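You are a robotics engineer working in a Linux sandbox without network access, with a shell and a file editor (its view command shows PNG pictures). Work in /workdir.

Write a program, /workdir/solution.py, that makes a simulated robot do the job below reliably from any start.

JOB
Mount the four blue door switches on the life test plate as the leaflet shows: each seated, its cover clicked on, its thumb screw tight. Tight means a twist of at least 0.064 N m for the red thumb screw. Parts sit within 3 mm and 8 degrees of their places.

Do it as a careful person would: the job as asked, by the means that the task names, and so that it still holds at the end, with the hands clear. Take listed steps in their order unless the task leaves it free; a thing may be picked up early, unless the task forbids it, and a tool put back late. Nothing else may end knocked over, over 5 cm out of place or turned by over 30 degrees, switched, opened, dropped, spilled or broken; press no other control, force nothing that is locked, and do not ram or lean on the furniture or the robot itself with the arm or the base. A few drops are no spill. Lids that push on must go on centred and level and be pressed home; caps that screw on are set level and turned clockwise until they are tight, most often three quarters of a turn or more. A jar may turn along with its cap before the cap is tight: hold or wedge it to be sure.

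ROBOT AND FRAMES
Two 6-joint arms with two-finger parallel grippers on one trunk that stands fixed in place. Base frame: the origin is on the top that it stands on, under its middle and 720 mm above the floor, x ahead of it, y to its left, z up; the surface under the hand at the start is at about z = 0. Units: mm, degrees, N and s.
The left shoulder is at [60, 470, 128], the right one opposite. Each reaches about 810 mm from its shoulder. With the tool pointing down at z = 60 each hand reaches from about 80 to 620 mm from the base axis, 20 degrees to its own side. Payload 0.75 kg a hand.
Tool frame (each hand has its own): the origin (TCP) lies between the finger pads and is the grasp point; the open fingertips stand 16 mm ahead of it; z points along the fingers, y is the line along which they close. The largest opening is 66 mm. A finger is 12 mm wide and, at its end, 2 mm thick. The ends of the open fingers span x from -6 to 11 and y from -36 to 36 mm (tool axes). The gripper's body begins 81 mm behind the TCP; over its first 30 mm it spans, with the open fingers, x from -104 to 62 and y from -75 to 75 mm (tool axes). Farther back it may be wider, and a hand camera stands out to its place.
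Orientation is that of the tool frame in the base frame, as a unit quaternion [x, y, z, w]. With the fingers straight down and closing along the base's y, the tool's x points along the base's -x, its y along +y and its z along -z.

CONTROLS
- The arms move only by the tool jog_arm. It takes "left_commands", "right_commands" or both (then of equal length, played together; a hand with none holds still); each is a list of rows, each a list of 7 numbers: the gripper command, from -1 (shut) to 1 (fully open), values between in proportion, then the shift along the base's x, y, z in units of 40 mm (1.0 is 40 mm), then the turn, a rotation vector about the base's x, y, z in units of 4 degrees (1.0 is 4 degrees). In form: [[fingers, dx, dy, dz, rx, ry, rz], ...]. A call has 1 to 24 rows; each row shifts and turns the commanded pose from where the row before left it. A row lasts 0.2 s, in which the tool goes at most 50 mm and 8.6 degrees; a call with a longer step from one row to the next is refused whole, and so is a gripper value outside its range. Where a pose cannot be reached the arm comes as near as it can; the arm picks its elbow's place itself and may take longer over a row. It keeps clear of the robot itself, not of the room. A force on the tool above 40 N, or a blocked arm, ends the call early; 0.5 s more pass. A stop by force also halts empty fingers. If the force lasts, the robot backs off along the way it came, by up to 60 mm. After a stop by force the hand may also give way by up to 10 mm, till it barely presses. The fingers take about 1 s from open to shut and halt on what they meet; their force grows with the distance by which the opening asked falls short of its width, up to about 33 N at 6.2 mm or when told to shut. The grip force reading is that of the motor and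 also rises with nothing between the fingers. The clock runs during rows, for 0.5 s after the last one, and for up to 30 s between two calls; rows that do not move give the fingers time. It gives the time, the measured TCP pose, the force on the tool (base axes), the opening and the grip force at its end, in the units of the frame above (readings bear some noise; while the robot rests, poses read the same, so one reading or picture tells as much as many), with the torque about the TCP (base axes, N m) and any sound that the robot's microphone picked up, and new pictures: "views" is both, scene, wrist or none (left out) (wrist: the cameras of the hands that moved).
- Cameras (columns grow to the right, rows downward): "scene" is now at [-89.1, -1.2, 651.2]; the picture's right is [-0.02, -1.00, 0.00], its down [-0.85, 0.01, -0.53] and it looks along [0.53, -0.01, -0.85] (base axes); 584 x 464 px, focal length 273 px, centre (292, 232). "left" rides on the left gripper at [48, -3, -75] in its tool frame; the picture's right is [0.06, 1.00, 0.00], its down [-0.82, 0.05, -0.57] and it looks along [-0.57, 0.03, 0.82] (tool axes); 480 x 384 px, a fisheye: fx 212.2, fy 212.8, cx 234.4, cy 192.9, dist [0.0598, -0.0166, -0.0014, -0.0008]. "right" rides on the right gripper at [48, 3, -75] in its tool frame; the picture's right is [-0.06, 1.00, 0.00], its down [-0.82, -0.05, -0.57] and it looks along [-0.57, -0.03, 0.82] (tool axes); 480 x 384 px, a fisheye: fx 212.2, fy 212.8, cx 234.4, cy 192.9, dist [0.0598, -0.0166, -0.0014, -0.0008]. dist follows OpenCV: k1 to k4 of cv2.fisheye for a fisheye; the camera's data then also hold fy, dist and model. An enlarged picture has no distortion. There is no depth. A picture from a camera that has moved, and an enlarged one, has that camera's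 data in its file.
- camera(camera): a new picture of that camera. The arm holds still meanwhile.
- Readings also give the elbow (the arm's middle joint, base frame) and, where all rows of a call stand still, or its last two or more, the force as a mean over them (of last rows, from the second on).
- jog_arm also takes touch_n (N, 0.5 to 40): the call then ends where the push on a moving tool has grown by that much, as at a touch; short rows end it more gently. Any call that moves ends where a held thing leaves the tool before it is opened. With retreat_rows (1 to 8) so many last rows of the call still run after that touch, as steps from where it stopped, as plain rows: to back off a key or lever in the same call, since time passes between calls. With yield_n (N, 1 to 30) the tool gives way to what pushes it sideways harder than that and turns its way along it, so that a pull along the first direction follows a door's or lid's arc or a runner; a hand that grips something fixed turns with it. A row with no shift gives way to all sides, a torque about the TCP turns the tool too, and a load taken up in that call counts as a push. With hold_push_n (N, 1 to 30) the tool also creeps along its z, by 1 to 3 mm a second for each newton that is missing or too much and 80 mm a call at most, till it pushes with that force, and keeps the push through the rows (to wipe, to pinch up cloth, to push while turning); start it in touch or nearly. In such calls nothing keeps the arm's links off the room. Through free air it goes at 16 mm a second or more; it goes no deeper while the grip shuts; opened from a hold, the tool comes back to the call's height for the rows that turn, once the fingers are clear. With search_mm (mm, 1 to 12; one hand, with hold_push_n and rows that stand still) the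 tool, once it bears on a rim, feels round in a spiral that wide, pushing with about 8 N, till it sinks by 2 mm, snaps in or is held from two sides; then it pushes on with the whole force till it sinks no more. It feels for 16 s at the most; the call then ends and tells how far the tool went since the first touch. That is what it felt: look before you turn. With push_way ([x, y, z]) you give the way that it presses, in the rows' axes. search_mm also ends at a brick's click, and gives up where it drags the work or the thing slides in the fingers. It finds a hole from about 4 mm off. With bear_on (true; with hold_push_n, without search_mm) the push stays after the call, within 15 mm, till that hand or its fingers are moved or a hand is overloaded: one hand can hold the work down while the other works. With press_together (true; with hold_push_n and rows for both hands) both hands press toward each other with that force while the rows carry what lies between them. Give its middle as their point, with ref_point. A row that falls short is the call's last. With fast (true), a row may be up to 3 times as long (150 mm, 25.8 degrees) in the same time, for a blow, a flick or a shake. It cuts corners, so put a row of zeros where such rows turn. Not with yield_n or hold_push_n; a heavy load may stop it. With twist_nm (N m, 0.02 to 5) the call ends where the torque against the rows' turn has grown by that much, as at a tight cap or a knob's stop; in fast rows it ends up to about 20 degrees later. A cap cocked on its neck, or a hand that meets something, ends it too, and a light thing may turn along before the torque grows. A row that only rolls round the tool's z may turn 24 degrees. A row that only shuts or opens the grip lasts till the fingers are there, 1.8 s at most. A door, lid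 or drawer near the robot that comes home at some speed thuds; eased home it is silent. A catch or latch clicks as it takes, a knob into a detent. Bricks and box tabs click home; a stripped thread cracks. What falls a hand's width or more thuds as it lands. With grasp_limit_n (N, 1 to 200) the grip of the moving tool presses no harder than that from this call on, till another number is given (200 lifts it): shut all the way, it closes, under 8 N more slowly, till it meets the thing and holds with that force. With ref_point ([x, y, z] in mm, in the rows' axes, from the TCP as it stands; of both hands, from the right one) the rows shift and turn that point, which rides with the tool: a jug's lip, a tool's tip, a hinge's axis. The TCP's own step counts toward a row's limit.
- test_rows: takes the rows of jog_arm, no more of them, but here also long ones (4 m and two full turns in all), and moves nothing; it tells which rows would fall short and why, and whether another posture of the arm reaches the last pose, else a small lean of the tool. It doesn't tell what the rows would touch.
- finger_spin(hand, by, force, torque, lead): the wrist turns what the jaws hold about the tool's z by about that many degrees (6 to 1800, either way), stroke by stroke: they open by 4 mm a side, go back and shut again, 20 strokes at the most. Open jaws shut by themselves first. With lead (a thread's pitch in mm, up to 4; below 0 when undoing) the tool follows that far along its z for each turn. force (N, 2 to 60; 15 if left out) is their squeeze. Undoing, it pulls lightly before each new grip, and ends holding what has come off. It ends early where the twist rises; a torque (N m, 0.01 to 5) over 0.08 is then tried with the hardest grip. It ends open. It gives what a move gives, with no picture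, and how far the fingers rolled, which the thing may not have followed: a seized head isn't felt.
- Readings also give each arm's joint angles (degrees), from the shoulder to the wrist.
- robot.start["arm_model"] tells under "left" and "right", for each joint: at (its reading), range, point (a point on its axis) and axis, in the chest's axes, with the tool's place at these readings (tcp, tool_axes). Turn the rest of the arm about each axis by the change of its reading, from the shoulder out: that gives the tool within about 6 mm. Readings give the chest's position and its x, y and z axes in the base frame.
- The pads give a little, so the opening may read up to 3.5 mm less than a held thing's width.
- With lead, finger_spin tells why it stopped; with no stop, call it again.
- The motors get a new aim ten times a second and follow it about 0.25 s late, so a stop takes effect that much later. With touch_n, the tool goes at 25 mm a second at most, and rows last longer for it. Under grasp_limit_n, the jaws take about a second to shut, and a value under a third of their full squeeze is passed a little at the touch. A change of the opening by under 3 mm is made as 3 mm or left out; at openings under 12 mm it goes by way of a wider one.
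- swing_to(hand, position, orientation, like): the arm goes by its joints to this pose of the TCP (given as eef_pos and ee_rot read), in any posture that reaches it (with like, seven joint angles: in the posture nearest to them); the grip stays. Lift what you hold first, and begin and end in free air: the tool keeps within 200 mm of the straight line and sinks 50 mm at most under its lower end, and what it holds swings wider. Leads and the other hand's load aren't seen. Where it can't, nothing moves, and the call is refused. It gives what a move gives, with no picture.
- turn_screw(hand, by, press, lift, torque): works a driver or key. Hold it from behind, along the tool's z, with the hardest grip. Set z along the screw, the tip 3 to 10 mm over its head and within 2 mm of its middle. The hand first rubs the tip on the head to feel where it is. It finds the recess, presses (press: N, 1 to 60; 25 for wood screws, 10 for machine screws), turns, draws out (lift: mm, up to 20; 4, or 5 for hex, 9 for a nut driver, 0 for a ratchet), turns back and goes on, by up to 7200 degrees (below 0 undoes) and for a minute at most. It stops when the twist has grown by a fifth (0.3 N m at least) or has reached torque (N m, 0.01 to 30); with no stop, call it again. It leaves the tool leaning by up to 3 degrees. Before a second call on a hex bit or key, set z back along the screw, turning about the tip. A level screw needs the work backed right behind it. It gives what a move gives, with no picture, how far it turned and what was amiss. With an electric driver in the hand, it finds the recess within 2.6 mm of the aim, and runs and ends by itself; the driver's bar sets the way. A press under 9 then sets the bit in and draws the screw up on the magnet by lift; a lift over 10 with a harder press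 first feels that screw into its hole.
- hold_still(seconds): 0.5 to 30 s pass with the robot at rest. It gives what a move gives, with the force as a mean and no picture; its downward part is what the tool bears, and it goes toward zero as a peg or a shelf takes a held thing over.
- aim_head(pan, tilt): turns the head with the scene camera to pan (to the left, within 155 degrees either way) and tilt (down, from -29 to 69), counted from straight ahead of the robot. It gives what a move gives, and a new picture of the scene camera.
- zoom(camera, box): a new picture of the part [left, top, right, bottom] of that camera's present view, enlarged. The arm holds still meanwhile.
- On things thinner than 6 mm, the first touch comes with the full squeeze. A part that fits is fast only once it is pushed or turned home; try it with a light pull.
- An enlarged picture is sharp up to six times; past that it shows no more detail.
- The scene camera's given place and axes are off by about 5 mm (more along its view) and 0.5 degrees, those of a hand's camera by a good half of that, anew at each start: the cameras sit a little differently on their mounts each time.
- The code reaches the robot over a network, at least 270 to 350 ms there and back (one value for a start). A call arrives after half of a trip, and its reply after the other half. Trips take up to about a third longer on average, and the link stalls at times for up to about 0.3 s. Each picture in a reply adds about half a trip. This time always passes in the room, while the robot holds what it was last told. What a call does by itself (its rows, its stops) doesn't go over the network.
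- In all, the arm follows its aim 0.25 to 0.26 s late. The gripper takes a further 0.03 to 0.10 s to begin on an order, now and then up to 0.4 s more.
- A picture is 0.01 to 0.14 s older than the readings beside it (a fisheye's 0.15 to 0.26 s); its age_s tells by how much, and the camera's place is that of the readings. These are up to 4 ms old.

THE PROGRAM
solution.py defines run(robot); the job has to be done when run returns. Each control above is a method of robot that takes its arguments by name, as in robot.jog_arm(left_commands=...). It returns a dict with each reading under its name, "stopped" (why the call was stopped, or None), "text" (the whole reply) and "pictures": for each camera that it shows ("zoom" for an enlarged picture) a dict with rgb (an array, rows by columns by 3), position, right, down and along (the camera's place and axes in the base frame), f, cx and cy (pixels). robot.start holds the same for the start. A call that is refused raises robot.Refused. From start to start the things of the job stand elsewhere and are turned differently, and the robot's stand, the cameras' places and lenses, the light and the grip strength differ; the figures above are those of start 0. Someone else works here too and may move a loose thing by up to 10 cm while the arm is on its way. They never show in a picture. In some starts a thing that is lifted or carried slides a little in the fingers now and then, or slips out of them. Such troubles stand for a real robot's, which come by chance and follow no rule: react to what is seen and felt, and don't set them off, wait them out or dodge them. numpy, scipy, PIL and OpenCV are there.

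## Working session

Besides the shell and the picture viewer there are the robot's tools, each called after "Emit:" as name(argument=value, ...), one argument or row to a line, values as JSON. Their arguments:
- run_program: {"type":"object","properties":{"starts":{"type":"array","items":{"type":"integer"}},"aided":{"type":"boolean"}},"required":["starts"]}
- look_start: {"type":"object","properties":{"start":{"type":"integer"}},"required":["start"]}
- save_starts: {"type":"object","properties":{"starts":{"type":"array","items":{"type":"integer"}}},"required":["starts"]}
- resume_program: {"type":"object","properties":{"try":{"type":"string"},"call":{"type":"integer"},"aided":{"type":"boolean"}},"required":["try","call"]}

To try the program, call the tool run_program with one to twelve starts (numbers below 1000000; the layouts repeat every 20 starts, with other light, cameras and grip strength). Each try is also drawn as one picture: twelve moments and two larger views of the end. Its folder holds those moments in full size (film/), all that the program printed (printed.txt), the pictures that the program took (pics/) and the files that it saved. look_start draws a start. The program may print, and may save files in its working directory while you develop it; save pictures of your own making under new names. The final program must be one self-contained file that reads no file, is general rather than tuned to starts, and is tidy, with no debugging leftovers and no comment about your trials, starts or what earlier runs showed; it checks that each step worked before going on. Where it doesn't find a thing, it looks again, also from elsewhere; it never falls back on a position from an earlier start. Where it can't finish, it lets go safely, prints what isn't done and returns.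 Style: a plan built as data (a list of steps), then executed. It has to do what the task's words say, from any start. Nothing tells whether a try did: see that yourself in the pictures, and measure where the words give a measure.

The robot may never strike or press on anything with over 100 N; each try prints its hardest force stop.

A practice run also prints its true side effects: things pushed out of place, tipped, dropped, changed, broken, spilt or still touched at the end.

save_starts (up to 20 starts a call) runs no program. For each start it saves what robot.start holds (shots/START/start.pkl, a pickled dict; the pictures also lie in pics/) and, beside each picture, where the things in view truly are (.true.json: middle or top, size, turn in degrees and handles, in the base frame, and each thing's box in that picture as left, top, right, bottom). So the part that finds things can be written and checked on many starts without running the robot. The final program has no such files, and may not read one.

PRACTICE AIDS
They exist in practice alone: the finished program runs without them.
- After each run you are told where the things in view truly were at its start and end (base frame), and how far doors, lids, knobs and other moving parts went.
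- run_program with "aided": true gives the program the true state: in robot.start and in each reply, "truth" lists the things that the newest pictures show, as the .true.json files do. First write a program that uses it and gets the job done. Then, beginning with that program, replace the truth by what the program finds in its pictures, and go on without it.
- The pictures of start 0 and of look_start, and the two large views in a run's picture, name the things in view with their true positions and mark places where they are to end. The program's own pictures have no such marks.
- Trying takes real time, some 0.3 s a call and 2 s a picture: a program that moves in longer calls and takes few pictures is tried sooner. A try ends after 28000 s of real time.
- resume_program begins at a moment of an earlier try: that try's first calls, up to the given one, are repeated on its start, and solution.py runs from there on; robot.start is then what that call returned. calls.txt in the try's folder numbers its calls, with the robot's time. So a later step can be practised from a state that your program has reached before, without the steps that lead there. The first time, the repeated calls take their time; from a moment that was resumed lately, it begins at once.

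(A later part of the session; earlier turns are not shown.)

```bash
cd /workdir; cat src/f_survey.py
```

```text
# ---------------------------------------------------------------- finding things on the bench

BENCH = box(-10, 560, -340, 480, 0, 40)     # where the things of the job may lie
LOOKOUTS = at_height(np.array(list(itertools.product((130, 350), (-230, -10, 210, 400)))), 0)    # where a hand looks for them
LEVEL = (30, 30, 0.05, 0.05, 0.05, 20)      # how freely a thing that stands on the bench is fitted
LYING = (30, 30, 2, 8, 8, 20)               # one that may lean on something
FALLEN = (30, 30, 10, 20, 20, 20)           # and one that may lie on top of something


def sharp_picture(robot, whole, focal=1200.0):
    """One sharp picture of the bench, put together from enlarged ones that are exposed alike."""
    corners = np.clip(whole.project(BENCH), 0, whole.size - 1).round()
    low, high = corners.min(0), corners.max(0)
    factor = focal / whole.f
    tile = (whole.size / factor).astype(int)
    counts = np.ceil((high - low) / (tile - 2)).astype(int)
    centre = (whole.centre - low) * factor
    canvas = np.zeros((*((high - low - 2) * factor).astype(int)[::-1], 3), np.uint8)
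    for corner in itertools.product(*(np.linspace(a, b - size, n) for a, b, size, n in zip(low, high, tile, counts))):
        left, top = np.clip(np.round(corner), 0, whole.size - tile).astype(int).tolist()
        right, bottom = left + int(tile[0]), top + int(tile[1])
        part = Picture.of(robot.zoom(camera="scene", box=[left, top, right, bottom])["pictures"]["zoom"])
        small = cv2.resize(part.rgb, (right - left, bottom - top), interpolation=cv2.INTER_AREA)
        gain = np.median((whole.rgb[top:bottom, left:right] + 1.0) / (small + 1.0), axis=(0, 1)).astype(np.float32)
        warp = np.c_[np.eye(2) * focal / part.f, centre - part.centre * focal / part.f]
        cv2.warpAffine(np.clip(part.rgb * gain, 0, 255).astype(np.uint8), warp, canvas.shape[1::-1], canvas,
                       borderMode=cv2.BORDER_TRANSPARENT)
    return Picture(canvas, focal, centre, part.frame)


def best(fits):
    return max(fits, key=lambda found: found.quality)


def candidates(picture, body, guesses, radius, sigma=LEVEL, keep=3, screens=()):
    """Likely fits of a body that lies within radius of one of the guessed poses, at about that pose's height."""
    view = picture.around(np.vstack([apply(guess, body.bounds) for guess in guesses]), radius + 8)
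    return [fit(view, body, slid_level(view, body, guess, pixels), sigma=sigma, screens=screens)
            for _, pixels, guess in search(view, body, guesses, radius, screens, keep)]


def locate(picture, body, guesses, *options, **more):
    return best([Fit(guesses[0]), *candidates(picture, body, guesses, *options, **more)])


def spots(picture, likeness, z, size, least):
    """Places at height z around which the picture is most like something, the likeliest first."""
    scale = picture.scale(picture.on_level(picture.size / 2, z))
    density = cv2.GaussianBlur(likeness.astype(np.float32), (0, 0), size / 4 * scale)
    places = []
    peaks = np.argwhere((density == cv2.dilate(density, np.ones((9, 9)))) & (density > least))
    for v, u in sorted(peaks, key=lambda peak: -density[tuple(peak)]):
        place = picture.on_level((u, v), z)
        if (BENCH[0, :2] - 60 < place[:2]).all() and (place[:2] < BENCH[-1, :2] + 60).all():
            if all(norm(place - other) > 20 for other in places):
                places.append(place)
    return places


def find_plate(picture):
    """The plate shows as four green sockets in a row."""
    small = picture.halved()
    greens = spots(small, small.stuff[GREEN], 22, 36, 0.25)[:16]
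    fits = [Fit(np.eye(4))]
    for a, b in itertools.permutations(greens, 2):
        inner = [min(norm(a + (b - a) * share - other) for other in greens) for share in (1 / 3, 2 / 3)]
        if abs(norm(a - b) - np.ptp(list(STATIONS.values()))) < 16 and max(inner) < 14:
            guess = shift(*(a + b)[:2] / 2) @ turn(z=np.degrees(np.arctan2(*(a - b)[1::-1])) - 90) @ shift(x=-2)
            fits.append(locate(picture, PLATE, [guess @ turn(z=yaw) for yaw in (-3, 0, 3)], 14, (30, 30, 8, 0.3, 0.3, 20), keep=1))
    return best(fits)


def find_leaflets(picture, plate):
    """The leaflets stand in a row behind the plate."""
    leaflets = []
    fits = [locate(picture, LEAFLET, [plate @ shift(210, y) @ turn(z=yaw) for yaw in range(-12, 13, 3)], 110, (30, 30, 3, 0.5, 1, 20), keep=2)
            for y in range(-640, 300, 160)]
    for found in sorted(fits, key=lambda found: -found.quality):
        if found.quality > 0.35 and all(gap(found.frame, other)[0] > 300 for _, other in leaflets):
            leaflets.append((LEAFLET, found.frame))
    return leaflets


def dark_patches(picture, known):
    """Black oblongs on the bench that are none of the known things, as (pose, width, length)."""
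    small = picture.halved()
    dark = (small.shade < 0.55) & (small.stuff[BLUE:DARK].max(0) < 0.5) & ~small.covered(known)
    dark = cv2.morphologyEx(dark.astype(np.uint8), cv2.MORPH_OPEN, np.ones((5, 5)))
    for contour in cv2.findContours(dark, cv2.RETR_EXTERNAL, cv2.CHAIN_APPROX_SIMPLE)[0]:
        outline = np.array([small.on_level(pixel, 12)[:2] for pixel in contour[:, 0]], np.float32)
        middle, (width, length), yaw = cv2.minAreaRect(outline)
        if width > length:
            width, length, yaw = length, width, yaw + 90
        if width > 18 and length > 70 and small.holds(contour[:, 0]).all():
            yield shift(*middle) @ turn(z=yaw), width, length


def find_blocks(picture, known):
    """The black blocks on the bench: the screw holder, the switch carrier and the trays of other jobs."""
    blocks, patches = [], list(dark_patches(picture, known))
    for body in (HOLDER, CARRIER):
        fits = [locate(picture, body, [guess @ turn(z=yaw) for yaw in (-6, -3, 0, 3, 6)], 16 + abs(2 * body.high[1] - length) / 2, keep=2)
                for guess, _, length in patches if abs(2 * body.high[1] - length) < 70]
        if fits and best(fits).quality > 0.55:
            blocks.append((body, best(fits).frame))
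    trays = dark_patches(picture, known + blocks)
    return blocks + [(Body([(box(-width / 2, width / 2, -length / 2, length / 2, 0, 30), DARK)]), frame)
                     for frame, width, length in trays if width > 40]


def likely_places(picture, kind, known):
    """Where a picture shows something of a part's colour, apart from the known things."""
    small = picture.halved()
    shown = small.stuff[kind.colour] * ~small.covered(known)
    if kind.colour == GREY:
        shown *= (0.42 < small.shade) & (small.shade < 0.9)
    return spots(small, shown, kind.body.middle[2], 22, 0.45 if kind.colour == GREY else 0.2)


def changed_places(picture, earlier, kind, known):
    """Where something of a part's colour has turned up since an earlier picture, apart from the known things."""
    small = picture.halved()
    changed = small.differs(earlier.halved()) * ~small.covered(known)
    coloured = changed * small.stuff[kind.colour] * ((small.shade < 0.9) | (kind.colour != GREY))
    scale = small.scale(BENCH_MIDDLE)
    blobs = changed * cv2.dilate(cv2.erode(coloured, np.ones((3, 3))), np.ones((int(20 * scale),) * 2))
    return spots(small, blobs, kind.body.middle[2], 44, 0.2)


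def believable(picture, kind, found, things):
    """The fit slid along the line of sight till the part rests on the things.

    It counts the less, the worse that goes and the less of it shows.
    """
    eye, points = picture.frame[:3, 3], apply(found.frame, kind.body.points[::4])
    slides = np.outer(np.arange(-18, 19), unit(points.mean(0) - eye))
    room = distance_to([*things, FLOOR], points + slides[:, None])
    doubts = (norm(slides, axis=1) / 6) ** 2 + np.maximum(-room - 1, 0).sum(1) / 2 + (np.maximum(room.min(1), 0) / 1.5) ** 2
    slide = slides[doubts.argmin()]
    sight = points + slide - eye
    shown = picture.holds(picture.project(points)) & (range_to(things, eye, unit(sight)) > norm(sight, axis=1) - 2)
    shown &= np.isinf(range_to([thing for thing in things if thing[0] is kind.body], eye, unit(sight)))
    return Fit(shift(*slide) @ found.frame, found.quality * ramp(shown.mean(), 0.25, 0.6) - 0.015 * doubts.min())


def identify(picture, kind, place, things, rare, screens=()):
    """The best fit of a part that lies on the bench about at a place, in one of its usual or of its rare ways."""
    fits = [Fit(shift(*place))]
    for lean, rarity in kind.leans.items():
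        if (rarity > 0.02) == rare:
            for found in candidates(picture, kind.body, shift(*place[:2]) @ kind.resting(lean), 20, LYING, 2, [*things, *screens]):
                fits.append(believable(picture, kind, Fit(found.frame, found.quality - rarity), things))
    return best(fits)


def perch(eye, place, things):
    """Where a part that shows at a place would come to lie on the things, along the line of sight."""
    sight = (place - eye) / (place - eye)[2]
    points = place + np.outer(np.arange(84, 9, -2) - place[2], sight)
    room = distance_to([*things, FLOOR], points)
    return points[np.argmax(room < np.r_[np.full(len(room) - 1, 6), np.inf])]


def squared(picture, kind, found, screens):
    """The fit with the part resting squarely on the bench, unless the picture speaks against that."""
    frame = kind.alike(found.frame)[0]
    middle = apply(frame, kind.body.middle)
    up = max((frame[:3, :3] @ rot(lean)[2] for lean in kind.leans), key=lambda up: up[2])
    square = turned_about(frame, least_turn(up, UP), middle)
    square = shift(*picture.on_level(picture.project(middle), middle[2] - kind.lowest(square)) - middle) @ square
    rested = fit(picture, kind.body, square, 1.5, (30, 30, 0.8, 0.4, 0.4, 20), screens)
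    return Fit(rested.frame if rested.quality > found.quality - 0.06 and kind.lowest(frame) < 5 else frame, found.quality)


def recognise(picture, kind, place, things, fingers, expected=()):
    """The best fit of a part in a close picture: as expected, or else resting on the bench, or else fallen onto something."""
    things = near(things, place, 70)
    screens, found = [fingers, *things], Fit(shift(*place))
    if expected:
        found = believable(picture, kind, locate(picture, kind.body, expected, 14, LYING, 2, screens), things)
    for rare in (False, True):
        if found.quality < kind.sure - 0.08 * rare:
            found = best([found, identify(picture, kind, place, things, rare, [fingers])])
    if found.quality < kind.sure - 0.08 and near(things, place, 25):
        for fallen in candidates(picture, kind.body, shift(*place) @ kind.tumbled, 24, FALLEN, 20, screens):
            fallen = fit(picture, kind.body, fallen.frame, 2, FALLEN, screens)
            found = best([found, believable(picture, kind, Fit(fallen.frame, fallen.quality - 0.04), things)])
    return squared(picture, kind, found, screens)


def find_parts(picture, kind, count, known, expected, places, trusting):
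    """Up to count loose parts of a kind among the known things: at the expected poses, or else at the likely places."""
    sure, least = (0.62, 0.5) if kind.colour == GREY else (0.6, 0.3)
    fits = [locate(picture, kind.body, [frame], 5, (30, 30, 0.3, 3, 3, 20), 1, near(known, frame[:3, 3], 60)) for frame in expected]

    def chosen(lenient):
        parts = []
        for k, found in sorted(enumerate(fits), key=lambda item: -item[1].quality):
            part = Part(kind, found.frame)
            if found.quality > (least if k < lenient else sure) and not any(part.overlaps(other, picture.frame[:3, 3]) for other in parts):
                parts.append(part)
        return parts[:count]

    for rare, place in itertools.product((False, True), places[:count + 12]):
        parts = chosen(0)
        if len(parts) < count and all(norm(part.middle - place) > 24 for part in parts):
            fits.append(identify(picture, kind, place, near(known, place, 50), rare))
    return chosen(len(fits) if trusting else len(expected))


class Bench:
    """What stands where, as far as the cameras have shown."""

    def __init__(self, robot):
        self.robot, self.plate, self.correction = robot, None, np.eye(4)
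        self.fixtures, self.loose, self.mounted = [], [], {}
        self.first = self.last = None   # pictures of the first and the last survey

    def things(self, without=None):
        parts = [part for part in [*self.mounted.values(), *self.loose] if part is not without]
        return self.fixtures + [(part.kind.body, part.frame) for part in parts]

    def home(self, kind, station):
        return self.plate @ shift(y=STATIONS[station]) @ kind.home

    def is_on_plate(self, part):
        return (np.abs(apply(inv(self.plate), part.middle) - PLATE.middle) < (PLATE.high - PLATE.low) / 2)[:2].all()

    def missing(self, kind):
        return len(STATIONS) - sum(part.kind is kind for part in [*self.mounted.values(), *self.loose])

    def pictures(self):
        whole = Picture.of(self.robot.camera(camera="scene")["pictures"]["scene"])
        sharp = sharp_picture(self.robot, whole)
        whole.frame = sharp.frame = self.correction @ sharp.frame
        return whole, sharp

    def find_plate(self):
        """Find the plate, and from now on take the scene camera's place from it."""
        found = find_plate(self.pictures()[1])
        if found.quality < 0.45:
            raise Trouble("the plate is not in view")
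        self.plate = shift(*found.frame[:2, 3]) @ turn(z=rotvec(found.frame)[2])
        self.correction = shift(z=-found.frame[2, 3]) @ self.correction

    def survey(self):
        """Look where the fixtures and the loose parts are now."""
        whole, sharp = self.pictures()
        self.fixtures = [(PLATE, self.plate), (POLE, shift()), (ARM_BASE, shift(60, 470)), (ARM_BASE, shift(60, -470))]
        self.fixtures += find_leaflets(whole, self.plate)
        before, self.loose = self.loose, []
        self.first, self.last = self.first or sharp, sharp
        self.fixtures += find_blocks(sharp, self.things())
        for kind in (SWITCH, SCREW, COVER):
            if self.missing(kind):
                expected = [part.frame for part in before if part.kind is kind]
                self.loose += find_parts(sharp, kind, self.missing(kind), self.things(), expected, self.suspects(kind), sharp is self.first)

    def suspects(self, kind):
        """Places at which something of a part's colour has turned up that is none of the known things."""
        if self.last is self.first:
            return likely_places(self.last, kind, [thing for thing in self.things() if thing[0] is not PLATE])
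        parts = self.things()[len(self.fixtures):]
        return [perch(self.last.frame[:3, 3], place, self.things()) for place in changed_places(self.last, self.first, kind, parts)]
```

```bash
cd /workdir; cat src/g_plan.py
```

```text
# ---------------------------------------------------------------- planning grasps and routes

JOINT_LOW = np.array([-30, -60, 29, -125, 14, -166])    # the range that plans keep to
JOINT_HIGH = np.array([75.5, 66, 160, 125, 120, 166])
JOINT_ZONE = np.array([3, 10, 20, 20, 15, 15])          # how near to its ends a posture gets awkward
HOVER = 45          # how far back from a part the hand looks at it
LIFT = 36           # how far a part is lifted before it travels
AT_HAND = (20, 14)  # how far a grasp may be from the one that the hand hovers over, mm and degrees
WIDE, NARROW, RELEASE = 17, 10, 11  # how much wider than a part the fingers open to take it, in tight places, and to let go
SKEWS = (0, 30, -30)    # by how much closing fingers may have to turn a part that is hard to get at
MOST_TILT = 52      # of a hand that picks or sets down
MOST_SLOPE = 0.65   # of the line along which its fingers close
TIP = np.array([2.5, 0, 16])    # between the fingertips, in the tool frame
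PALM = Body([(box(-20, 20, -76, 76, -102, -76), DARK), (box(18, 63, -13, 13, -96, -73), DARK),
             (box(-108, -72, -30, 30, -140, -98), DARK), (box(-72, -36, -30, 30, -140, -110), DARK),
             (box(-36, 30, -34, 34, -235, -88), DARK)], spacing=14)


@cache
def hand_points(opening):
    """Points on the hand, in the tool frame, and how far each has to keep from things."""
    finger = np.vstack([box(-1.7, 8.4, 0, 1.6, 16, 16), box(-16, 16, 4, 20.5, -24, -24), box(-25, 25, 6, 25, -50, -50)])
    points = Body([(finger[::2] + [0, opening / 2, 0], DARK)], spacing=4).points
    points = np.vstack([points, points * [1, -1, 1], PALM.points])
    return points, np.minimum(0.8 + 0.1 * (TIP[2] - points[:, 2]), 12)


def clearance(arm, joints, opening, things, load=(), most=25):
    """How much room an arm and the points of its load have to spare among the things, up to most."""
    _, elbow, wrist, tool = (arm.base @ frame for frame in arm.linkage.links(joints + arm.offsets))
    points, margins = hand_points(round(opening))
    points = np.vstack([apply(tool, np.vstack([points, *load])), np.linspace(elbow[:3, 3], wrist[:3, 3], 7)])
    margins = np.r_[margins, np.full(len(points) - len(margins) - 7, 2), np.full(7, 45)]
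    spare = distance_to(things, points, margins + most) - margins
    return np.maximum(spare, spare / (1 + margins / 10)).min()


def tilt(tools):
    return np.degrees(np.arccos(np.clip(-tools[..., 2, 2], -1, 1)))


def level_enough(tools):
    return (tilt(tools) < MOST_TILT) & (np.abs(tools[..., 2, 1]) < MOST_SLOPE)


def effort(arm, tools):
    """How awkward tool poses are to reach, to lift from and to draw back from; endless where it can't be done."""
    joints = arm.solve(np.stack([tools, shift(z=LIFT) @ tools, tools @ shift(z=-0.75 * HOVER)]))
    room = (np.minimum(joints - JOINT_LOW, JOINT_HIGH - joints) / JOINT_ZONE).min(0)
    lowest = (tools[..., 2, :3] @ PALM.corners.T).min(-1) + tools[..., 2, 3]
    possible = (room > 0).all(-1) & (lowest > 11) & (np.ptp(joints, axis=0).max(-1) < 30)
    return np.where(possible, 3 * (np.maximum(1 - room, 0) ** 2).sum(-1) + (tilt(tools) / 25) ** 2 + (np.maximum(22 - lowest, 0) / 8) ** 2, np.inf)


def crowding(arm, tools, opening, things):
    """What it costs that the hand comes so near to things in these poses."""
    spare = 4
    for joints in arm.solve(np.array(tools)):
        spare = clearance(arm, joints, opening, things, most=spare)
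        if spare < -2.5:
            return np.inf
    return ((4 - spare) / 2) ** 2 + 8 * max(0, 0.5 - spare)


def route(arm, goal, things, load=()):
    """Postures by which an arm gets to a goal posture with room to spare: it rises and draws back as far as it has to."""
    things = [*things, FLOOR]

    def spare(joints):
        return clearance(arm, joints, arm.opening if arm.holding else max(arm.opening, 33 * (arm.grip + 1)), things, load)

    def shortfall(postures):
        ends = [(spare(end), arm.tool(end)) for end in (arm.read, goal)]
        worst = 0
        for start, end in zip([arm.read, *postures], postures):
            for joints in arm.between(start, end, 22, 10):
                wanted = min(22, *(room + 0.3 * gap(tool, arm.tool(joints))[0] for room, tool in ends))
                worst = max(worst, wanted - 3 - spare(joints))
        return worst

    options = []
    for rise, draw in ((0, 0), (5, 0), (10, 0), (8, 8), (17, 0), (17, 12), (26, 20), (36, 34)):
        raised = [np.clip(end + [0, -rise, draw, 0, 0, 0], np.minimum(end, JOINT_LOW), np.maximum(end, JOINT_HIGH)) for end in (arm.read, goal)]
        postures = [*raised, goal] if rise else [goal]
        options.append((shortfall(postures), postures))
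        if options[-1][0] <= 0:
            break
    return min(options, key=lambda option: option[0])[1]


@cache
def pinch_grasps(kind):
    """Tool poses in a part's frame that close on it, and the pinch that each uses."""
    grasps, pinches = [], []
    for pinch, pitch, side in itertools.product(kind.pinches, range(0, 360, 5), (1, -1)):
        way = rot(pinch.axis * pitch) @ (-X if pinch.axis is Z else -Z)
        grasps.append(pose(np.c_[np.cross(side * pinch.axis, way), side * pinch.axis, way], pinch.centre) @ shift(*Z * pinch.depth - TIP))
        pinches.append(pinch)
    return np.array(grasps), pinches


@dataclass
class Move:
    """How an arm is to take a part, and where the part is to go."""
    arm: Arm
    part: Part
    pinch: Pinch
    grasp: np.ndarray           # the tool's pose in the part's frame
    tool: np.ndarray = None     # and on the part as it lies
    opening: float = 66.0
    depth: float = 0.0          # how far the fingertips reach past the pinch's centre
    cost: float = 0.0
    goal: np.ndarray = None
    mounts: bool = False

    @property
    def hover(self):
        return self.tool @ shift(z=-HOVER)

    def variants(self):
        """The move itself, and as it can be made in tight places: opened less, reaching less far, or to one side."""
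        yield self
        for back, aside in itertools.product((0, 0.6 * self.depth) if self.depth > 3 else (0,), (0, 2.5, -2.5)):
            yield replace(self, opening=max(self.opening - WIDE, self.pinch.width) + NARROW, depth=self.depth - back, tool=self.tool @ shift(0, aside, -back),
                          grasp=self.grasp @ shift(z=-back), cost=self.cost + 1.5 + 0.8 * back + abs(aside))


def ways_to_take(arm, part, failures, skew=0):
    """Every way in which the arm could close on the part, things around it aside; closing may turn it by the skew."""
    grasps, pinches = pinch_grasps(part.kind)
    widths, depths, is_spare = np.array([(pinch.width, pinch.depth, pinch is not pinches[0]) for pinch in pinches]).T
    is_axial = np.array([pinch.axis is Z for pinch in pinches])
    side, blindness = part.kind.blind
    hidden = ramp(angle_between((grasps @ arm.mount)[:, :3, 3] - pinches[0].centre, side), 36, 20) ** 2 * (1 - is_spare)
    floor, moves = part.kind.lowest(part.frame), []
    for spin, frame in enumerate(part.kind.alike(part.frame)):
        frame = turned_about(frame, rot(UP * skew), apply(frame, pinches[0].centre))
        tools = frame @ grasps
        slope = np.abs(tools[:, 2, 1])
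        openings = np.minimum(widths + np.where(slope < 0.2, WIDE, NARROW) + abs(skew) / 3, 66)
        lowest = tools[:, 2, :3] @ TIP + tools[:, 2, 3] - 5.4 * np.abs(tools[:, 2, 0]) - (openings / 2 + 1.6) * slope
        back = np.maximum(floor + 1.2 - lowest, 0) / np.maximum(-tools[:, 2, 2], 0.1)
        tools[:, :3, 3] -= tools[:, :3, 2] * back[:, None]
        usable = np.flatnonzero(level_enough(tools) & (back < depths) & ~(is_axial & (spin > 0)) & ~((is_spare > 0) & (skew != 0)))
        if len(usable):
            costs = effort(arm, tools[usable]) + (6 * (back / depths) ** 2 + (slope / 0.25) ** 2 + 3 * is_spare + blindness * hidden)[usable]
            moves += [Move(arm, part, pinches[k], inv(frame) @ tools[k], tools[k], openings[k], depths[k] - back[k], cost)
                      for k, cost in zip(usable, costs) if np.isfinite(cost)]
    if moves:
        tools = np.array([move.tool for move in moves])
        extra = sum(8 * close(tools, tool @ turn(z=spin), 20, 25) for tool in failures for spin in (0, 180))
        extra = extra + abs(skew) / 2 - 3 * close(tools, arm.pose @ shift(z=HOVER), *AT_HAND)
        for move, cost in zip(moves, extra):
            move.cost += cost
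    return moves


def roomiest(moves, onward, things, count=16):
    """The best moves once room for the hand is counted; onward is the least that each will cost afterwards."""
    ranked, totals = [], onward + [move.cost for move in moves]
    for k in np.argsort(totals)[:200]:
        if not np.isfinite(totals[k]) or (len(ranked) >= count and totals[k] >= ranked[count - 1][0]):
            break
        chosen = replace(moves[k], cost=np.inf)
        for move in moves[k].variants():
            if move.cost < chosen.cost:
                cost = move.cost + crowding(move.arm, [move.tool, move.tool @ shift(z=-18), move.hover], move.opening, things)
                chosen = replace(move, cost=cost) if cost < chosen.cost else chosen
        if np.isfinite(chosen.cost):
            ranked.append((onward[k] + chosen.cost, chosen))
            ranked.sort(key=lambda item: item[0])
    return [move for _, move in ranked[:count]]


def cheapest(moves, goals, price, things):
    """The move and goal that cost least; price tells what the tool's poses at the goals cost."""
    if not moves:
        return None
    tools = goals @ np.array([move.grasp for move in moves])[:, None]
    costs, checked = price(tools) + [[move.cost] for move in moves], set()
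    while len(checked) < 200 and np.isfinite(costs.min()):
        row, column = pair = np.unravel_index(costs.argmin(), costs.shape)
        move = moves[row]
        if pair in checked:
            return replace(move, goal=goals[column], cost=costs[pair])
        checked.add(pair)
        costs[pair] += crowding(move.arm, [tools[pair], tools[pair] @ shift(z=-25)], move.pinch.width + RELEASE, things)
    return None


def mounting_effort(arm, kind, tools, slack=0):
    return np.where(tilt(tools) < kind.most_tilt + slack, effort(arm, tools) + 2 * (tilt(tools) / kind.most_tilt) ** 2, np.inf)


def plan_seating(move, homes, things, slack=0):
    """The best of these poses in which to mount a part that is held as the move says, if there is one."""
    return cheapest([move], homes, partial(mounting_effort, move.arm, move.part.kind, slack=slack), things)


def plan_mounting(arm, part, home, things, failures):
    """The best way for an arm to take a part straight to its home, if there is one."""
    moves = [move for move in ways_to_take(arm, part, failures) if move.pinch is part.kind.pinches[0]]
    if not moves:
        return None
    goals, price = part.kind.alike(home), partial(mounting_effort, arm, part.kind)
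    onward = price(goals @ np.array([move.grasp for move in moves])[:, None]).min(1)
    move = cheapest(roomiest(moves, onward, things), goals, price, things)
    return move and replace(move, mounts=True)


def headroom(tools, things):
    """What it costs that the wrist comes so near to the tall things in these tool poses."""
    room = distance_to([thing for thing in things if thing[0].high[2] > 100], tools[..., :3, 3] - 170 * tools[..., :3, 2], 105)
    return ((105 - room) / 12) ** 2


def free_places(arms, part, lean, home, things):
    """Poses in which a part could be laid on the bench, and how much trouble it would still be to mount it from each."""
    kind = part.kind
    grid = at_height(np.array(list(itertools.product(range(110, 460, 25), range(-250, 380, 25)))), 5)
    room = distance_to(things, grid, 75)
    free = (room > 33) & (norm(grid - home[:3, 3], axis=1) < 260)
    goals = np.array([shift(x, y) for x, y, _ in grid[free]])[:, None] @ kind.resting(lean, 30)
    values = 60 + 200 * kind.leans[lean] + norm(goals[..., :3, 3] - home[:3, 3], axis=-1) / 15
    grasps, pinches = pinch_grasps(kind)
    handy = level_enough(goals[0, 0] @ grasps) & (np.abs((goals[0, 0] @ grasps)[:, 2, 1]) < 0.1)
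    direct = handy & (tilt(goals[0, 0] @ grasps) < MOST_TILT - 8) & [pinch is pinches[0] and k % 4 < 2 for k, pinch in enumerate(pinches)]
    righting = handy & level_enough(kind.resting(next(iter(kind.leans)))[0] @ grasps) & (kind.leans[lean] > 0.02)
    for arm in arms:
        for k in np.flatnonzero(direct | righting):
            plan = direct[k] and plan_seating(Move(arm, part, pinches[k], grasps[k]), kind.alike(home), things)
            cost = min(plan.cost if plan else np.inf, 25 if righting[k] else np.inf)
            if np.isfinite(cost):
                values = np.minimum(values, cost + 1.5 * effort(arm, goals @ grasps[k]) + headroom(goals @ grasps[k], things))
    wanted_room = 75 if kind.leans[lean] else 55
    values += ((np.maximum(wanted_room - room, 0) / 10) ** 2 + norm(grid - part.middle, axis=1) / 150)[free, None]
    return goals.reshape(-1, 4, 4), values.ravel()


def plan_setting_down(arms, moves, home, things):
    """The best of the moves, all of one part, that lays it where it is easier to mount."""
    part, plans = moves[0].part, []
    for lean, rarity in part.kind.leans.items():
        if rarity and any(plans):
            break
        goals, values = free_places(arms, part, lean, home, things)
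        values += sum(12 * close(goals, frame, 70, 50) for frame in part.laid)
        values[close(goals, part.frame, 30, 25)] = np.inf
        for arm in {move.arm for move in moves}:
            def price(tools):
                return np.where(level_enough(tools), values + effort(arm, tools) + (tools[..., 2, 1] / 0.25) ** 2, np.inf)
            own = [move for move in moves if move.arm is arm]
            tools = goals[0] @ np.array([move.grasp for move in own])
            onward = np.where(level_enough(tools), (tilt(tools) / 25) ** 2, np.inf)
            plans.append(cheapest(roomiest(own, onward, things), goals, price, things))
    return min(filter(None, plans), key=lambda move: move.cost, default=None)


def views_of(arm, frame, height, things, count):
    """Up to count tool poses from which the hand camera looks down on a place, the easiest first."""
    views = np.array([frame @ turn(z=yaw) @ DOWN @ turn(y=pitch) @ turn(x=roll) @ shift(z=-height)
                      for yaw in range(0, 360, 30) for pitch in (-20, 0, 20) for roll in (-15, 0, 15)])
    costs = effort(arm, views)
    clear = (views[k] for k in np.argsort(costs) if np.isfinite(costs[k]) and clearance(arm, arm.solve(views[k]), 66, things) > 20)
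    return list(itertools.islice(clear, count))


def plan_calibration(arm, plate, things, count):
    """Views of the plate that are as unlike in posture as can be."""
    views = [view for y in (-60, 0, 60) for view in views_of(arm, plate @ shift(10, y, 25), 90, things, 100)]
    views = sorted(views, key=partial(effort, arm))[:150]
    if not views:
        raise Trouble(f"the {arm.side} hand does not get over the plate")
    joints, chosen = arm.solve(np.array(views)) * (3, 1, 1, 1, 1, 0.4), [0]
    while len(chosen) < count:
        chosen.append(norm(joints[:, None] - joints[chosen], axis=2).min(1).argmax())
    return [views[k] for k in chosen]
```

```bash
cd /workdir; cat src/h_job.py
```

```text
# ---------------------------------------------------------------- the job

OVER = 28   # how high over its home a part is lined up
DESCENT = {SWITCH: ((-0.3, 18), (-1, 10), (-2, 4), (-2, -2)),   # the way home, as (x, z) from there
           COVER: ((0, 20), (0, 11.5), (0, 5.5), (0, 0.5)),
           SCREW: ((0, 11), (0, 4), (0, -1.5))}
AS_TAKEN = (1, 0.8, 0.8, 1.5, 1.2, 1.5)     # how freely a held part is fitted, in the tool frame,
SLID = (4, 0.8, 4, 5, 8, 2)                 # and one that has slid in the fingers
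SLIDES = ((0, 0, 0), (8, 0, 0), (-8, 0, 0), (0, 12, 0), (0, -12, 0), (0, 25, 0), (0, -25, 0))
STROKE = 160        # the wrist turns a screw from minus to plus this angle
TWIST = 0.14        # N m at which a screw counts as tight
THREAD = 1440       # degrees from a screw that stands in its hole to a tight one
SINKING = 3.2       # and how far it sinks meanwhile


class Job:
    """The steps of the job. Each checks its result, and raises Trouble where it is not as it should be."""

    def __init__(self, robot):
        self.robot, self.bench = robot, Bench(robot)
        self.arms = {side: Arm(robot, side) for side in ("left", "right")}
        self.intended = None    # the move by which a part is about to be taken
        self.carried = None     # the move of the part that a hand holds
        self.failures = []      # tool poses at which taking a part did not work out
        self.turned = {}        # how far each screw has been turned
        self.surveyed = None    # the kind of part for which the bench was last surveyed
        self.scene_of_trouble = BENCH_MIDDLE

    # ------------------------------------------------ moving about

    def go(self, arm, tool):
        for other in self.arms.values():
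            if other is not arm:
                self.park(other)
        load = [apply(inv(self.carried.grasp), self.carried.part.kind.body.points[::6])] if self.carried else []
        arm.travel(route(arm, arm.solve(tool), self.bench.things(), load))

    def park(self, arm):
        rest = arm.linkage.solve(shift(250, arm.linkage.shoulder[1], 220) @ DOWN)
        if np.abs(arm.read - rest).max() > 3:
            arm.travel([*route(arm, np.r_[arm.read[0], rest[1:]], self.bench.things()), rest])

    def clear_hands(self):
        for arm in self.arms.values():
            self.park(arm)

    def wake(self):
        for arm in self.arms.values():
            arm.anchor()
        self.clear_hands()

    def recover(self):
        """Get both hands free and out of the way, whatever they were at."""
        self.failures += [self.intended.tool] if self.intended else []
        self.surveyed = self.intended = None
        for arm in self.arms.values():
            arm.anchor()
            if arm.pose[2, 3] < 150:
                self.scene_of_trouble = arm.pose[:3, 3] * (1, 1, 0)
            if arm.holding and self.carried and self.carried.arm is arm:
                arm.glide(shift(z=OVER) @ arm.pose)
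                self.lay_aside(self.carried, self.bench.plate)
            elif arm.pose[2, 3] < 100:
                self.let_go(arm)
        self.carried = None
        self.clear_hands()

    # ------------------------------------------------ looking

    def find_plate(self):
        self.robot.aim_head(pan=0, tilt=62)
        self.bench.find_plate()
        self.bench.survey()

    def survey(self, kind):
        """Find the loose parts: with the head camera and, where some of this kind are missing, with the hands'."""
        self.clear_hands()
        self.bench.survey()
        places = [apply(self.bench.plate, (10, y, 0)) for y in (-55, 55)] + list(LOOKOUTS)
        for place in sorted([self.scene_of_trouble, *places], key=lambda place: norm(place - self.scene_of_trouble)):
            arm = self.bench.missing(kind) and self.view(shift(*place), 120)
            if arm:
                self.seek(arm, kind, place)
        self.surveyed = kind

    def seek(self, arm, kind, place):
        """Look closely at whatever has the colour of a missing part around a place."""
        masks = [(body, frame) for body, frame in self.bench.things() if body is kind.body or body.high[2] > 45]
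        picture = arm.look(place + box(-100, 100, -100, 100, 0, 0))
        for spot in likely_places(picture, kind, [arm.fingers, *masks])[:6]:
            if self.bench.missing(kind):
                found = self.look_at(arm, kind, perch(picture.frame[:3, 3], spot, self.bench.things()))
                part = Part(kind, found.frame)
                others = [other for other in [*self.bench.loose, *self.bench.mounted.values()] if other.kind is kind]
                if found.quality > kind.plausible + 0.08 and not any(part.overlaps(other, picture.frame[:3, 3]) for other in others):
                    self.bench.loose.append(part)

    def look_at(self, arm, kind, place, part=None):
        """The best fit of a part about at a place in an enlarged picture of the hand camera."""
        expected = [turned_about(part.frame, rot(UP * yaw), place) for yaw in (-8, 0, 8)] if part else ()
        return recognise(arm.look(place + box(-36, 36, -36, 36, -8, 8)), kind, place, self.bench.things(part), arm.fingers, expected)

    def view(self, frame, height):
        """Bring a hand's camera over a place; returns the arm, if one gets there."""
        views = [(arm, view) for arm in self.arms.values() for view in views_of(arm, frame, height, self.bench.things(), 1)]
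        arm, view = min(views, key=lambda item: effort(*item), default=(None, None))
        if arm:
            arm.grip = 1.0
            self.go(arm, view)
        return arm

    def calibrate(self, side):
        """Learn how far an arm's readings are off, from several views of the plate."""
        arm, plate = self.arms[side], self.bench.plate
        arm.set_opening(66)
        if arm.measure_mount() < 0.4:
            raise Trouble(f"the {side} camera does not show its fingers")
        for view in plan_calibration(arm, plate, self.bench.things(), 9):
            self.go(arm, view if arm.sightings else view @ shift(z=-40))
            picture = arm.look(apply(plate, PLATE.bounds) if not arm.sightings else apply(arm.pose, box(-30, 70, -60, 60, 50, 50)))
            radius, angle = (14, 3) if arm.sightings else (40, 6)
            guesses = [plate @ turn(z=yaw) for yaw in np.arange(-angle, angle + 1, 3)]
            found = locate(picture, PLATE, guesses, radius, (radius,) * 3 + (angle,) * 3, 2, [arm.fingers])
            found = fit(picture, PLATE, found.frame, 1.5, screens=[arm.fingers])
            if found.quality > 0.45:
                arm.calibrate(found.frame, plate)
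                if len(arm.sightings) >= 5 and gap(found.frame, plate)[0] < 3:
                    return
        arm.sightings.clear()
        raise Trouble(f"the views of the {side} camera do not agree")

    def inspect(self, arm, part):
        """Find a loose part anew, from close by."""
        found = self.look_at(arm, part.kind, part.middle, part)
        if found.quality < part.kind.plausible:
            self.bench.vacant.append(part.middle)
            raise Trouble(f"the {part.kind.name} is not where it was")
        part.frame = found.frame

    def measure_grasp(self, move, picture):
        """Find how the held part sits in the fingers."""
        arm, kind = move.arm, move.part.kind
        picture, held, screens = picture.within(arm.pose), inv(move.grasp), [(make_fingers(arm.opening), np.eye(4))]
        found = fit(picture, kind.body, held, 1.5, AS_TAKEN, screens)
        for slide in SLIDES:
            if not any(slide) or found.quality < kind.sure - 0.1:
                slid = fit(picture, kind.body, turned_about(held, rot(slide), TIP - 6 * Z), 4, SLID, screens)
                found = best([found, Fit(slid.frame, slid.quality - 0.06)])
        if found.quality < kind.plausible - 0.05:
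            raise Trouble(f"the {kind.name} does not show in the fingers")
        move.grasp, move.part.frame = inv(found.frame), arm.pose @ found.frame

    def sight(self, arm, station, others=()):
        """A picture of a station, and how the plate in it lies off its place; others are parts in front of it."""
        plate = self.bench.plate
        points = [apply(plate @ shift(y=STATIONS[station]), box(-30, 50, -48, 48, 12, 40))]
        picture = arm.look(np.vstack(points + [apply(part.frame, part.kind.body.bounds) for part in others]))
        screens = [arm.fingers, *((part.kind.body, part.frame) for part in [*self.bench.mounted.values(), *others])]
        found = locate(picture, PLATE, [plate], 8, (5, 5, 5, 1, 1, 1), 1, screens)
        if found.quality < 0.3:
            raise Trouble("the plate does not show in the hand camera")
        return picture, found.frame @ inv(plate)

    def sits(self, arm, station, part):
        """Whether the hand camera shows a part at its home."""
        kind = part.kind
        part.frame = home = self.bench.home(kind, station)
        picture, offset = self.sight(arm, station, [part])
        screens = [arm.fingers, *((body, offset @ frame) for body, frame in near(self.bench.things(), part.middle, 40))]
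        found = locate(picture, kind.body, [offset @ home], 6, (3, 3, 3, 5, 5, 5), 1, screens)
        seen = inv(offset) @ found.frame
        miss = apply(seen, kind.body.middle) - part.middle
        angle = angle_between(seen[:3, 2], UP) if kind is SCREW else gap(seen, home)[1]
        return found.quality > kind.plausible and norm(miss[:2]) < 2.8 and -6.5 < miss[2] < 3.2 and angle < 7

    def check(self, arm, station, part):
        """See that a part sits at its home, looking from other sides where one look leaves a doubt."""
        kind = part.kind
        self.bench.mounted.pop((kind, station), None)
        views = (view for height in (70, 100) for view in views_of(arm, part.frame, height, self.bench.things(), 1))
        while not self.sits(arm, station, part):
            view = next(views, None)
            if view is None:
                raise Trouble(f"the {kind.name} does not sit at its place")
            self.go(arm, view)
        self.bench.mounted[kind, station] = part

    # ------------------------------------------------ taking parts and laying them down

    def choose(self, parts, home):
        """The best move that brings one of the parts to its home, or nearer to that."""
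        arms, things = self.arms.values(), self.bench.things
        moves = [plan_mounting(arm, part, home, things(part), self.failures) for part in parts for arm in arms]
        for part in parts if all(move.cost > 22 for move in filter(None, moves)) else ():
            ways = [move for arm in arms for skew in SKEWS for move in ways_to_take(arm, part, self.failures, skew)]
            moves.append(ways and plan_setting_down(arms, ways, home, things(part)))
        return min(filter(None, moves), key=lambda move: move.cost + 8 * (not move.mounts) + move.part.middle[1] / 100, default=None)

    def approach(self, kind, home):
        """Bring a hand over a part, and settle there how to take it."""
        if self.surveyed is not kind:
            self.survey(kind)
        parts = [part for part in self.bench.loose if part.kind is kind]
        parts = list(filter(self.bench.is_on_plate, parts)) or parts
        move = self.choose(parts, home)
        for part in parts:
            arm = not move and self.view(shift(*part.middle), 80)
            if arm:
                self.inspect(arm, part)
                move = self.choose([part], home)
        for _ in range(4):
            if not move:
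                break
            self.intended, arm, hover = move, move.arm, move.hover
            arm.grip = move.opening / 33 - 1
            self.go(arm, hover)
            self.inspect(arm, move.part)
            move = self.choose([move.part], home) or self.choose(parts, home)
            if move and move.arm is arm and close(move.hover, hover, *AT_HAND):
                return move
        raise Trouble(f"no {kind.name} is within reach" if parts else f"no {kind.name} is in view")

    def pick_up(self, move):
        self.intended, arm, part = move, move.arm, move.part
        arm.grip = move.opening / 33 - 1
        arm.glide(move.tool @ shift(z=-28), 8)
        for back in (12, 3):
            arm.glide(move.tool @ shift(z=-back))
        arm.settle(move.tool, TIP, 1.2, 1.0, 4)
        miss = apply(inv(move.tool) @ arm.pose, TIP) - TIP
        if norm(miss[:2]) > 3.5 or miss[2] < min(-2.5, 2 - move.depth):
            raise Trouble(f"the fingers do not get round the {part.kind.name}")
        arm.set_opening(0)
        if not -4.5 < arm.opening - move.pinch.width < 2:
            raise Trouble(f"the fingers shut to {arm.opening} mm on the {part.kind.name}")
        move.grasp, self.carried = move.grasp @ shift(miss[0], 0, miss[2]), move
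        self.bench.loose.remove(part)
        arm.glide(shift(z=LIFT) @ move.tool, 8)
        self.measure_grasp(move, arm.look(apply(arm.pose @ inv(move.grasp), part.kind.body.bounds), 60))
        self.intended = None

    def let_go(self, arm):
        """Open the fingers a little and draw them back."""
        if arm.grip < -0.9:
            arm.set_opening(arm.opening + RELEASE + 1)
        self.carried = None
        arm.glide(arm.pose @ shift(z=-HOVER), 8)

    def lay_aside(self, move, home):
        """Lay the held part on the bench where it is best taken from anew, or else back where it lay."""
        arm, part = move.arm, move.part
        plan = plan_setting_down(self.arms.values(), [replace(move, tool=arm.pose, cost=0)], home, self.bench.things())
        tool = plan.goal @ move.grasp if plan else move.tool
        self.go(arm, shift(z=OVER) @ tool)
        for height in (8, 0.5):
            arm.glide(shift(z=height) @ tool)
        arm.anchor()
        part.frame = tool @ inv(move.grasp)
        part.laid += (part.frame,)
        self.bench.loose.append(part)
        self.let_go(arm)

    # ------------------------------------------------ mounting

    def is_mounted(self, kind, station):
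        return (kind, station) in self.bench.mounted

    def mount(self, kind, station):
        """Bring a part to its home at a station, laying it down on the way where it has to be taken otherwise."""
        home = self.bench.home(kind, station)
        for _ in range(5):
            move = self.approach(kind, home)
            self.pick_up(move)
            if move.mounts and self.put_in(move, station):
                return self.check(move.arm, station, move.part)
            self.lay_aside(move, home)
        raise Trouble(f"the {kind.name} does not go into its place")

    def fits(self, move, homes):
        """Whether the part, as it is held, can be mounted in one of these poses; the best becomes the move's goal."""
        plan = plan_seating(move, homes, self.bench.things(), slack=6)
        move.goal = plan and plan.goal
        return bool(plan)

    def put_in(self, move, station):
        """Line the held part up over its station, lower it and let go; returns whether it went in."""
        arm, part, kind = move.arm, move.part, move.part.kind
        if not self.fits(move, kind.alike(self.bench.home(kind, station))):
            return False
        self.go(arm, shift(z=OVER) @ move.goal @ move.grasp)
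        for _ in range(3):
            part.frame = arm.pose @ inv(move.grasp)
            picture, offset = self.sight(arm, station, [part])
            self.measure_grasp(move, picture)
            if not self.fits(move, move.goal[None]):
                break
            home = offset @ move.goal
            height = self.lower(move, home)
            if self.snap_on(arm, height) if kind is COVER else height < 3:
                self.turned[station] = 0
                self.let_go(arm)
                return True
            arm.glide(shift(z=OVER - self.height(move, home)) @ arm.pose)
        return False

    @staticmethod
    def height(move, home):
        return (inv(home) @ move.arm.pose @ inv(move.grasp))[2, 3]

    def lower(self, move, home):
        """Lower the held part to its home till something holds it up; returns how high over it it is then."""
        (x, z), *path = DESCENT[move.part.kind]
        move.arm.settle(home @ shift(x, 0, z) @ move.grasp, inv(move.grasp)[:3, 3], 0.7)
        for x, z in path:
            move.arm.glide(home @ shift(x, 0, z) @ move.grasp, 3)
            if self.height(move, home) > z + 4.5:
                break
        move.arm.anchor()
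        return self.height(move, home)

    @staticmethod
    def snap_on(arm, height):
        """Press the held cover on till it clicks, feeling round for the switch where it rests too high."""
        before, press, feel = arm.snaps, partial(arm.push_down, 30, 10), partial(arm.push_down, 22, 3, search_mm=3)
        for push in (press, feel, press) if height < 5 else (feel, press) if height < 8.5 else ():
            push()
            if arm.snaps > before:
                return True
        return False

    def tighten(self, station):
        """Turn a screw in, stroke by stroke, till the wrist has felt it tight twice."""
        head = self.bench.home(SCREW, station) @ shift(z=40)
        tools = head @ np.array([turn(z=yaw) @ DOWN for yaw in range(0, 360, 30)])
        arm = min(self.arms.values(), key=lambda arm: effort(arm, tools).min())
        tool = min(tools, key=lambda tool: abs(arm.solve(tool)[5]))
        tool = tool @ turn(z=-STROKE - arm.linkage.sign * arm.solve(tool)[5]) @ shift(x=-1)
        arm.grip = 30 / 33 - 1
        self.go(arm, shift(z=OVER) @ tool)
        tool = self.sight(arm, station)[1] @ tool
        arm.glide(shift(z=16) @ tool)
        tight = 0
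        while tight < 2 and self.turned[station] < THREAD + 1000:
            arm.settle(shift(z=-0.6 * SINKING * min(self.turned[station] / THREAD, 1)) @ tool, TIP - 4 * Z)
            arm.anchor()
            arm.set_opening(0)
            if not 16 < arm.opening < 21:
                self.let_go(arm)
                self.check(arm, station, self.bench.mounted[SCREW, station])
                raise Trouble("the fingers do not hold the screw's head")
            stopped = self.stroke(arm, station, self.turned[station] > THREAD - 600 or tight)
            tight = 0 if not stopped else tight + 1 if arm.rolled < 45 - STROKE else 1
            arm.set_opening(30)
            arm.roll(-STROKE, 22)
        self.let_go(arm)
        if tight < 2:
            del self.bench.mounted[SCREW, station]
            raise Trouble("the screw does not take its thread")
        if self.turned[station] < THREAD / 2:
            raise Trouble("the screw binds before it is home")

    def stroke(self, arm, station, gently):
        """Turn the held screw as far as the wrist goes; returns whether the twist stopped it."""
        try:
            arm.roll(STROKE, 7 if gently else 22, twist_nm=TWIST)
            return False
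        except Tight:
            return True
        finally:
            self.turned[station] += arm.rolled + STROKE


# ---------------------------------------------------------------- the plan

ATTEMPTS = 8


@dataclass(frozen=True)
class Step:
    name: str
    action: Callable
    arguments: tuple = ()
    holds: Callable = lambda *_: True   # whether its result still stands


def mounting(words, kind, station):
    return Step(f"{words} at {station}", Job.mount, (kind, station), Job.is_mounted)


PLAN = [Step("draw the arms back", Job.wake),
        Step("find the plate and the parts", Job.find_plate),
        *(Step(f"calibrate the {side} arm", Job.calibrate, (side,)) for side in ("left", "right")),
        *(mounting("seat the switch", SWITCH, station) for station in STATIONS),
        *(mounting("click on the cover", COVER, station) for station in STATIONS),
        *(step for station in STATIONS for step in (mounting("put in the screw", SCREW, station),
                                                    Step(f"tighten the screw at {station}", Job.tighten, (station,)))),
        Step("clear the hands", Job.clear_hands)]


def attempt(job, name, action, *arguments):
    """Whether an action went through without trouble."""
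    try:
        action(job, *arguments)
        return True
    except (Trouble, job.robot.Refused) as trouble:
        print(f"{name}: {trouble}")
        return False


def carry_out(job, done):
    """Take the first open step till none is left; after each trouble the hands are freed. Returns the steps not done."""
    troubles = Counter()
    while pending := [step for step in PLAN if step not in done or not step.holds(job, *step.arguments)]:
        step = pending[0]
        if attempt(job, step.name, step.action, *step.arguments):
            done.add(step)
            continue
        troubles[step] += 1
        if not any(attempt(job, "free the hands", Job.recover) for _ in range(4)) or troubles[step] == ATTEMPTS:
            break
    return pending


def run(robot):
    pending = carry_out(Job(robot), set())
    print("Not done: " + "; ".join(step.name for step in pending) if pending else "All four switches are mounted.")
```

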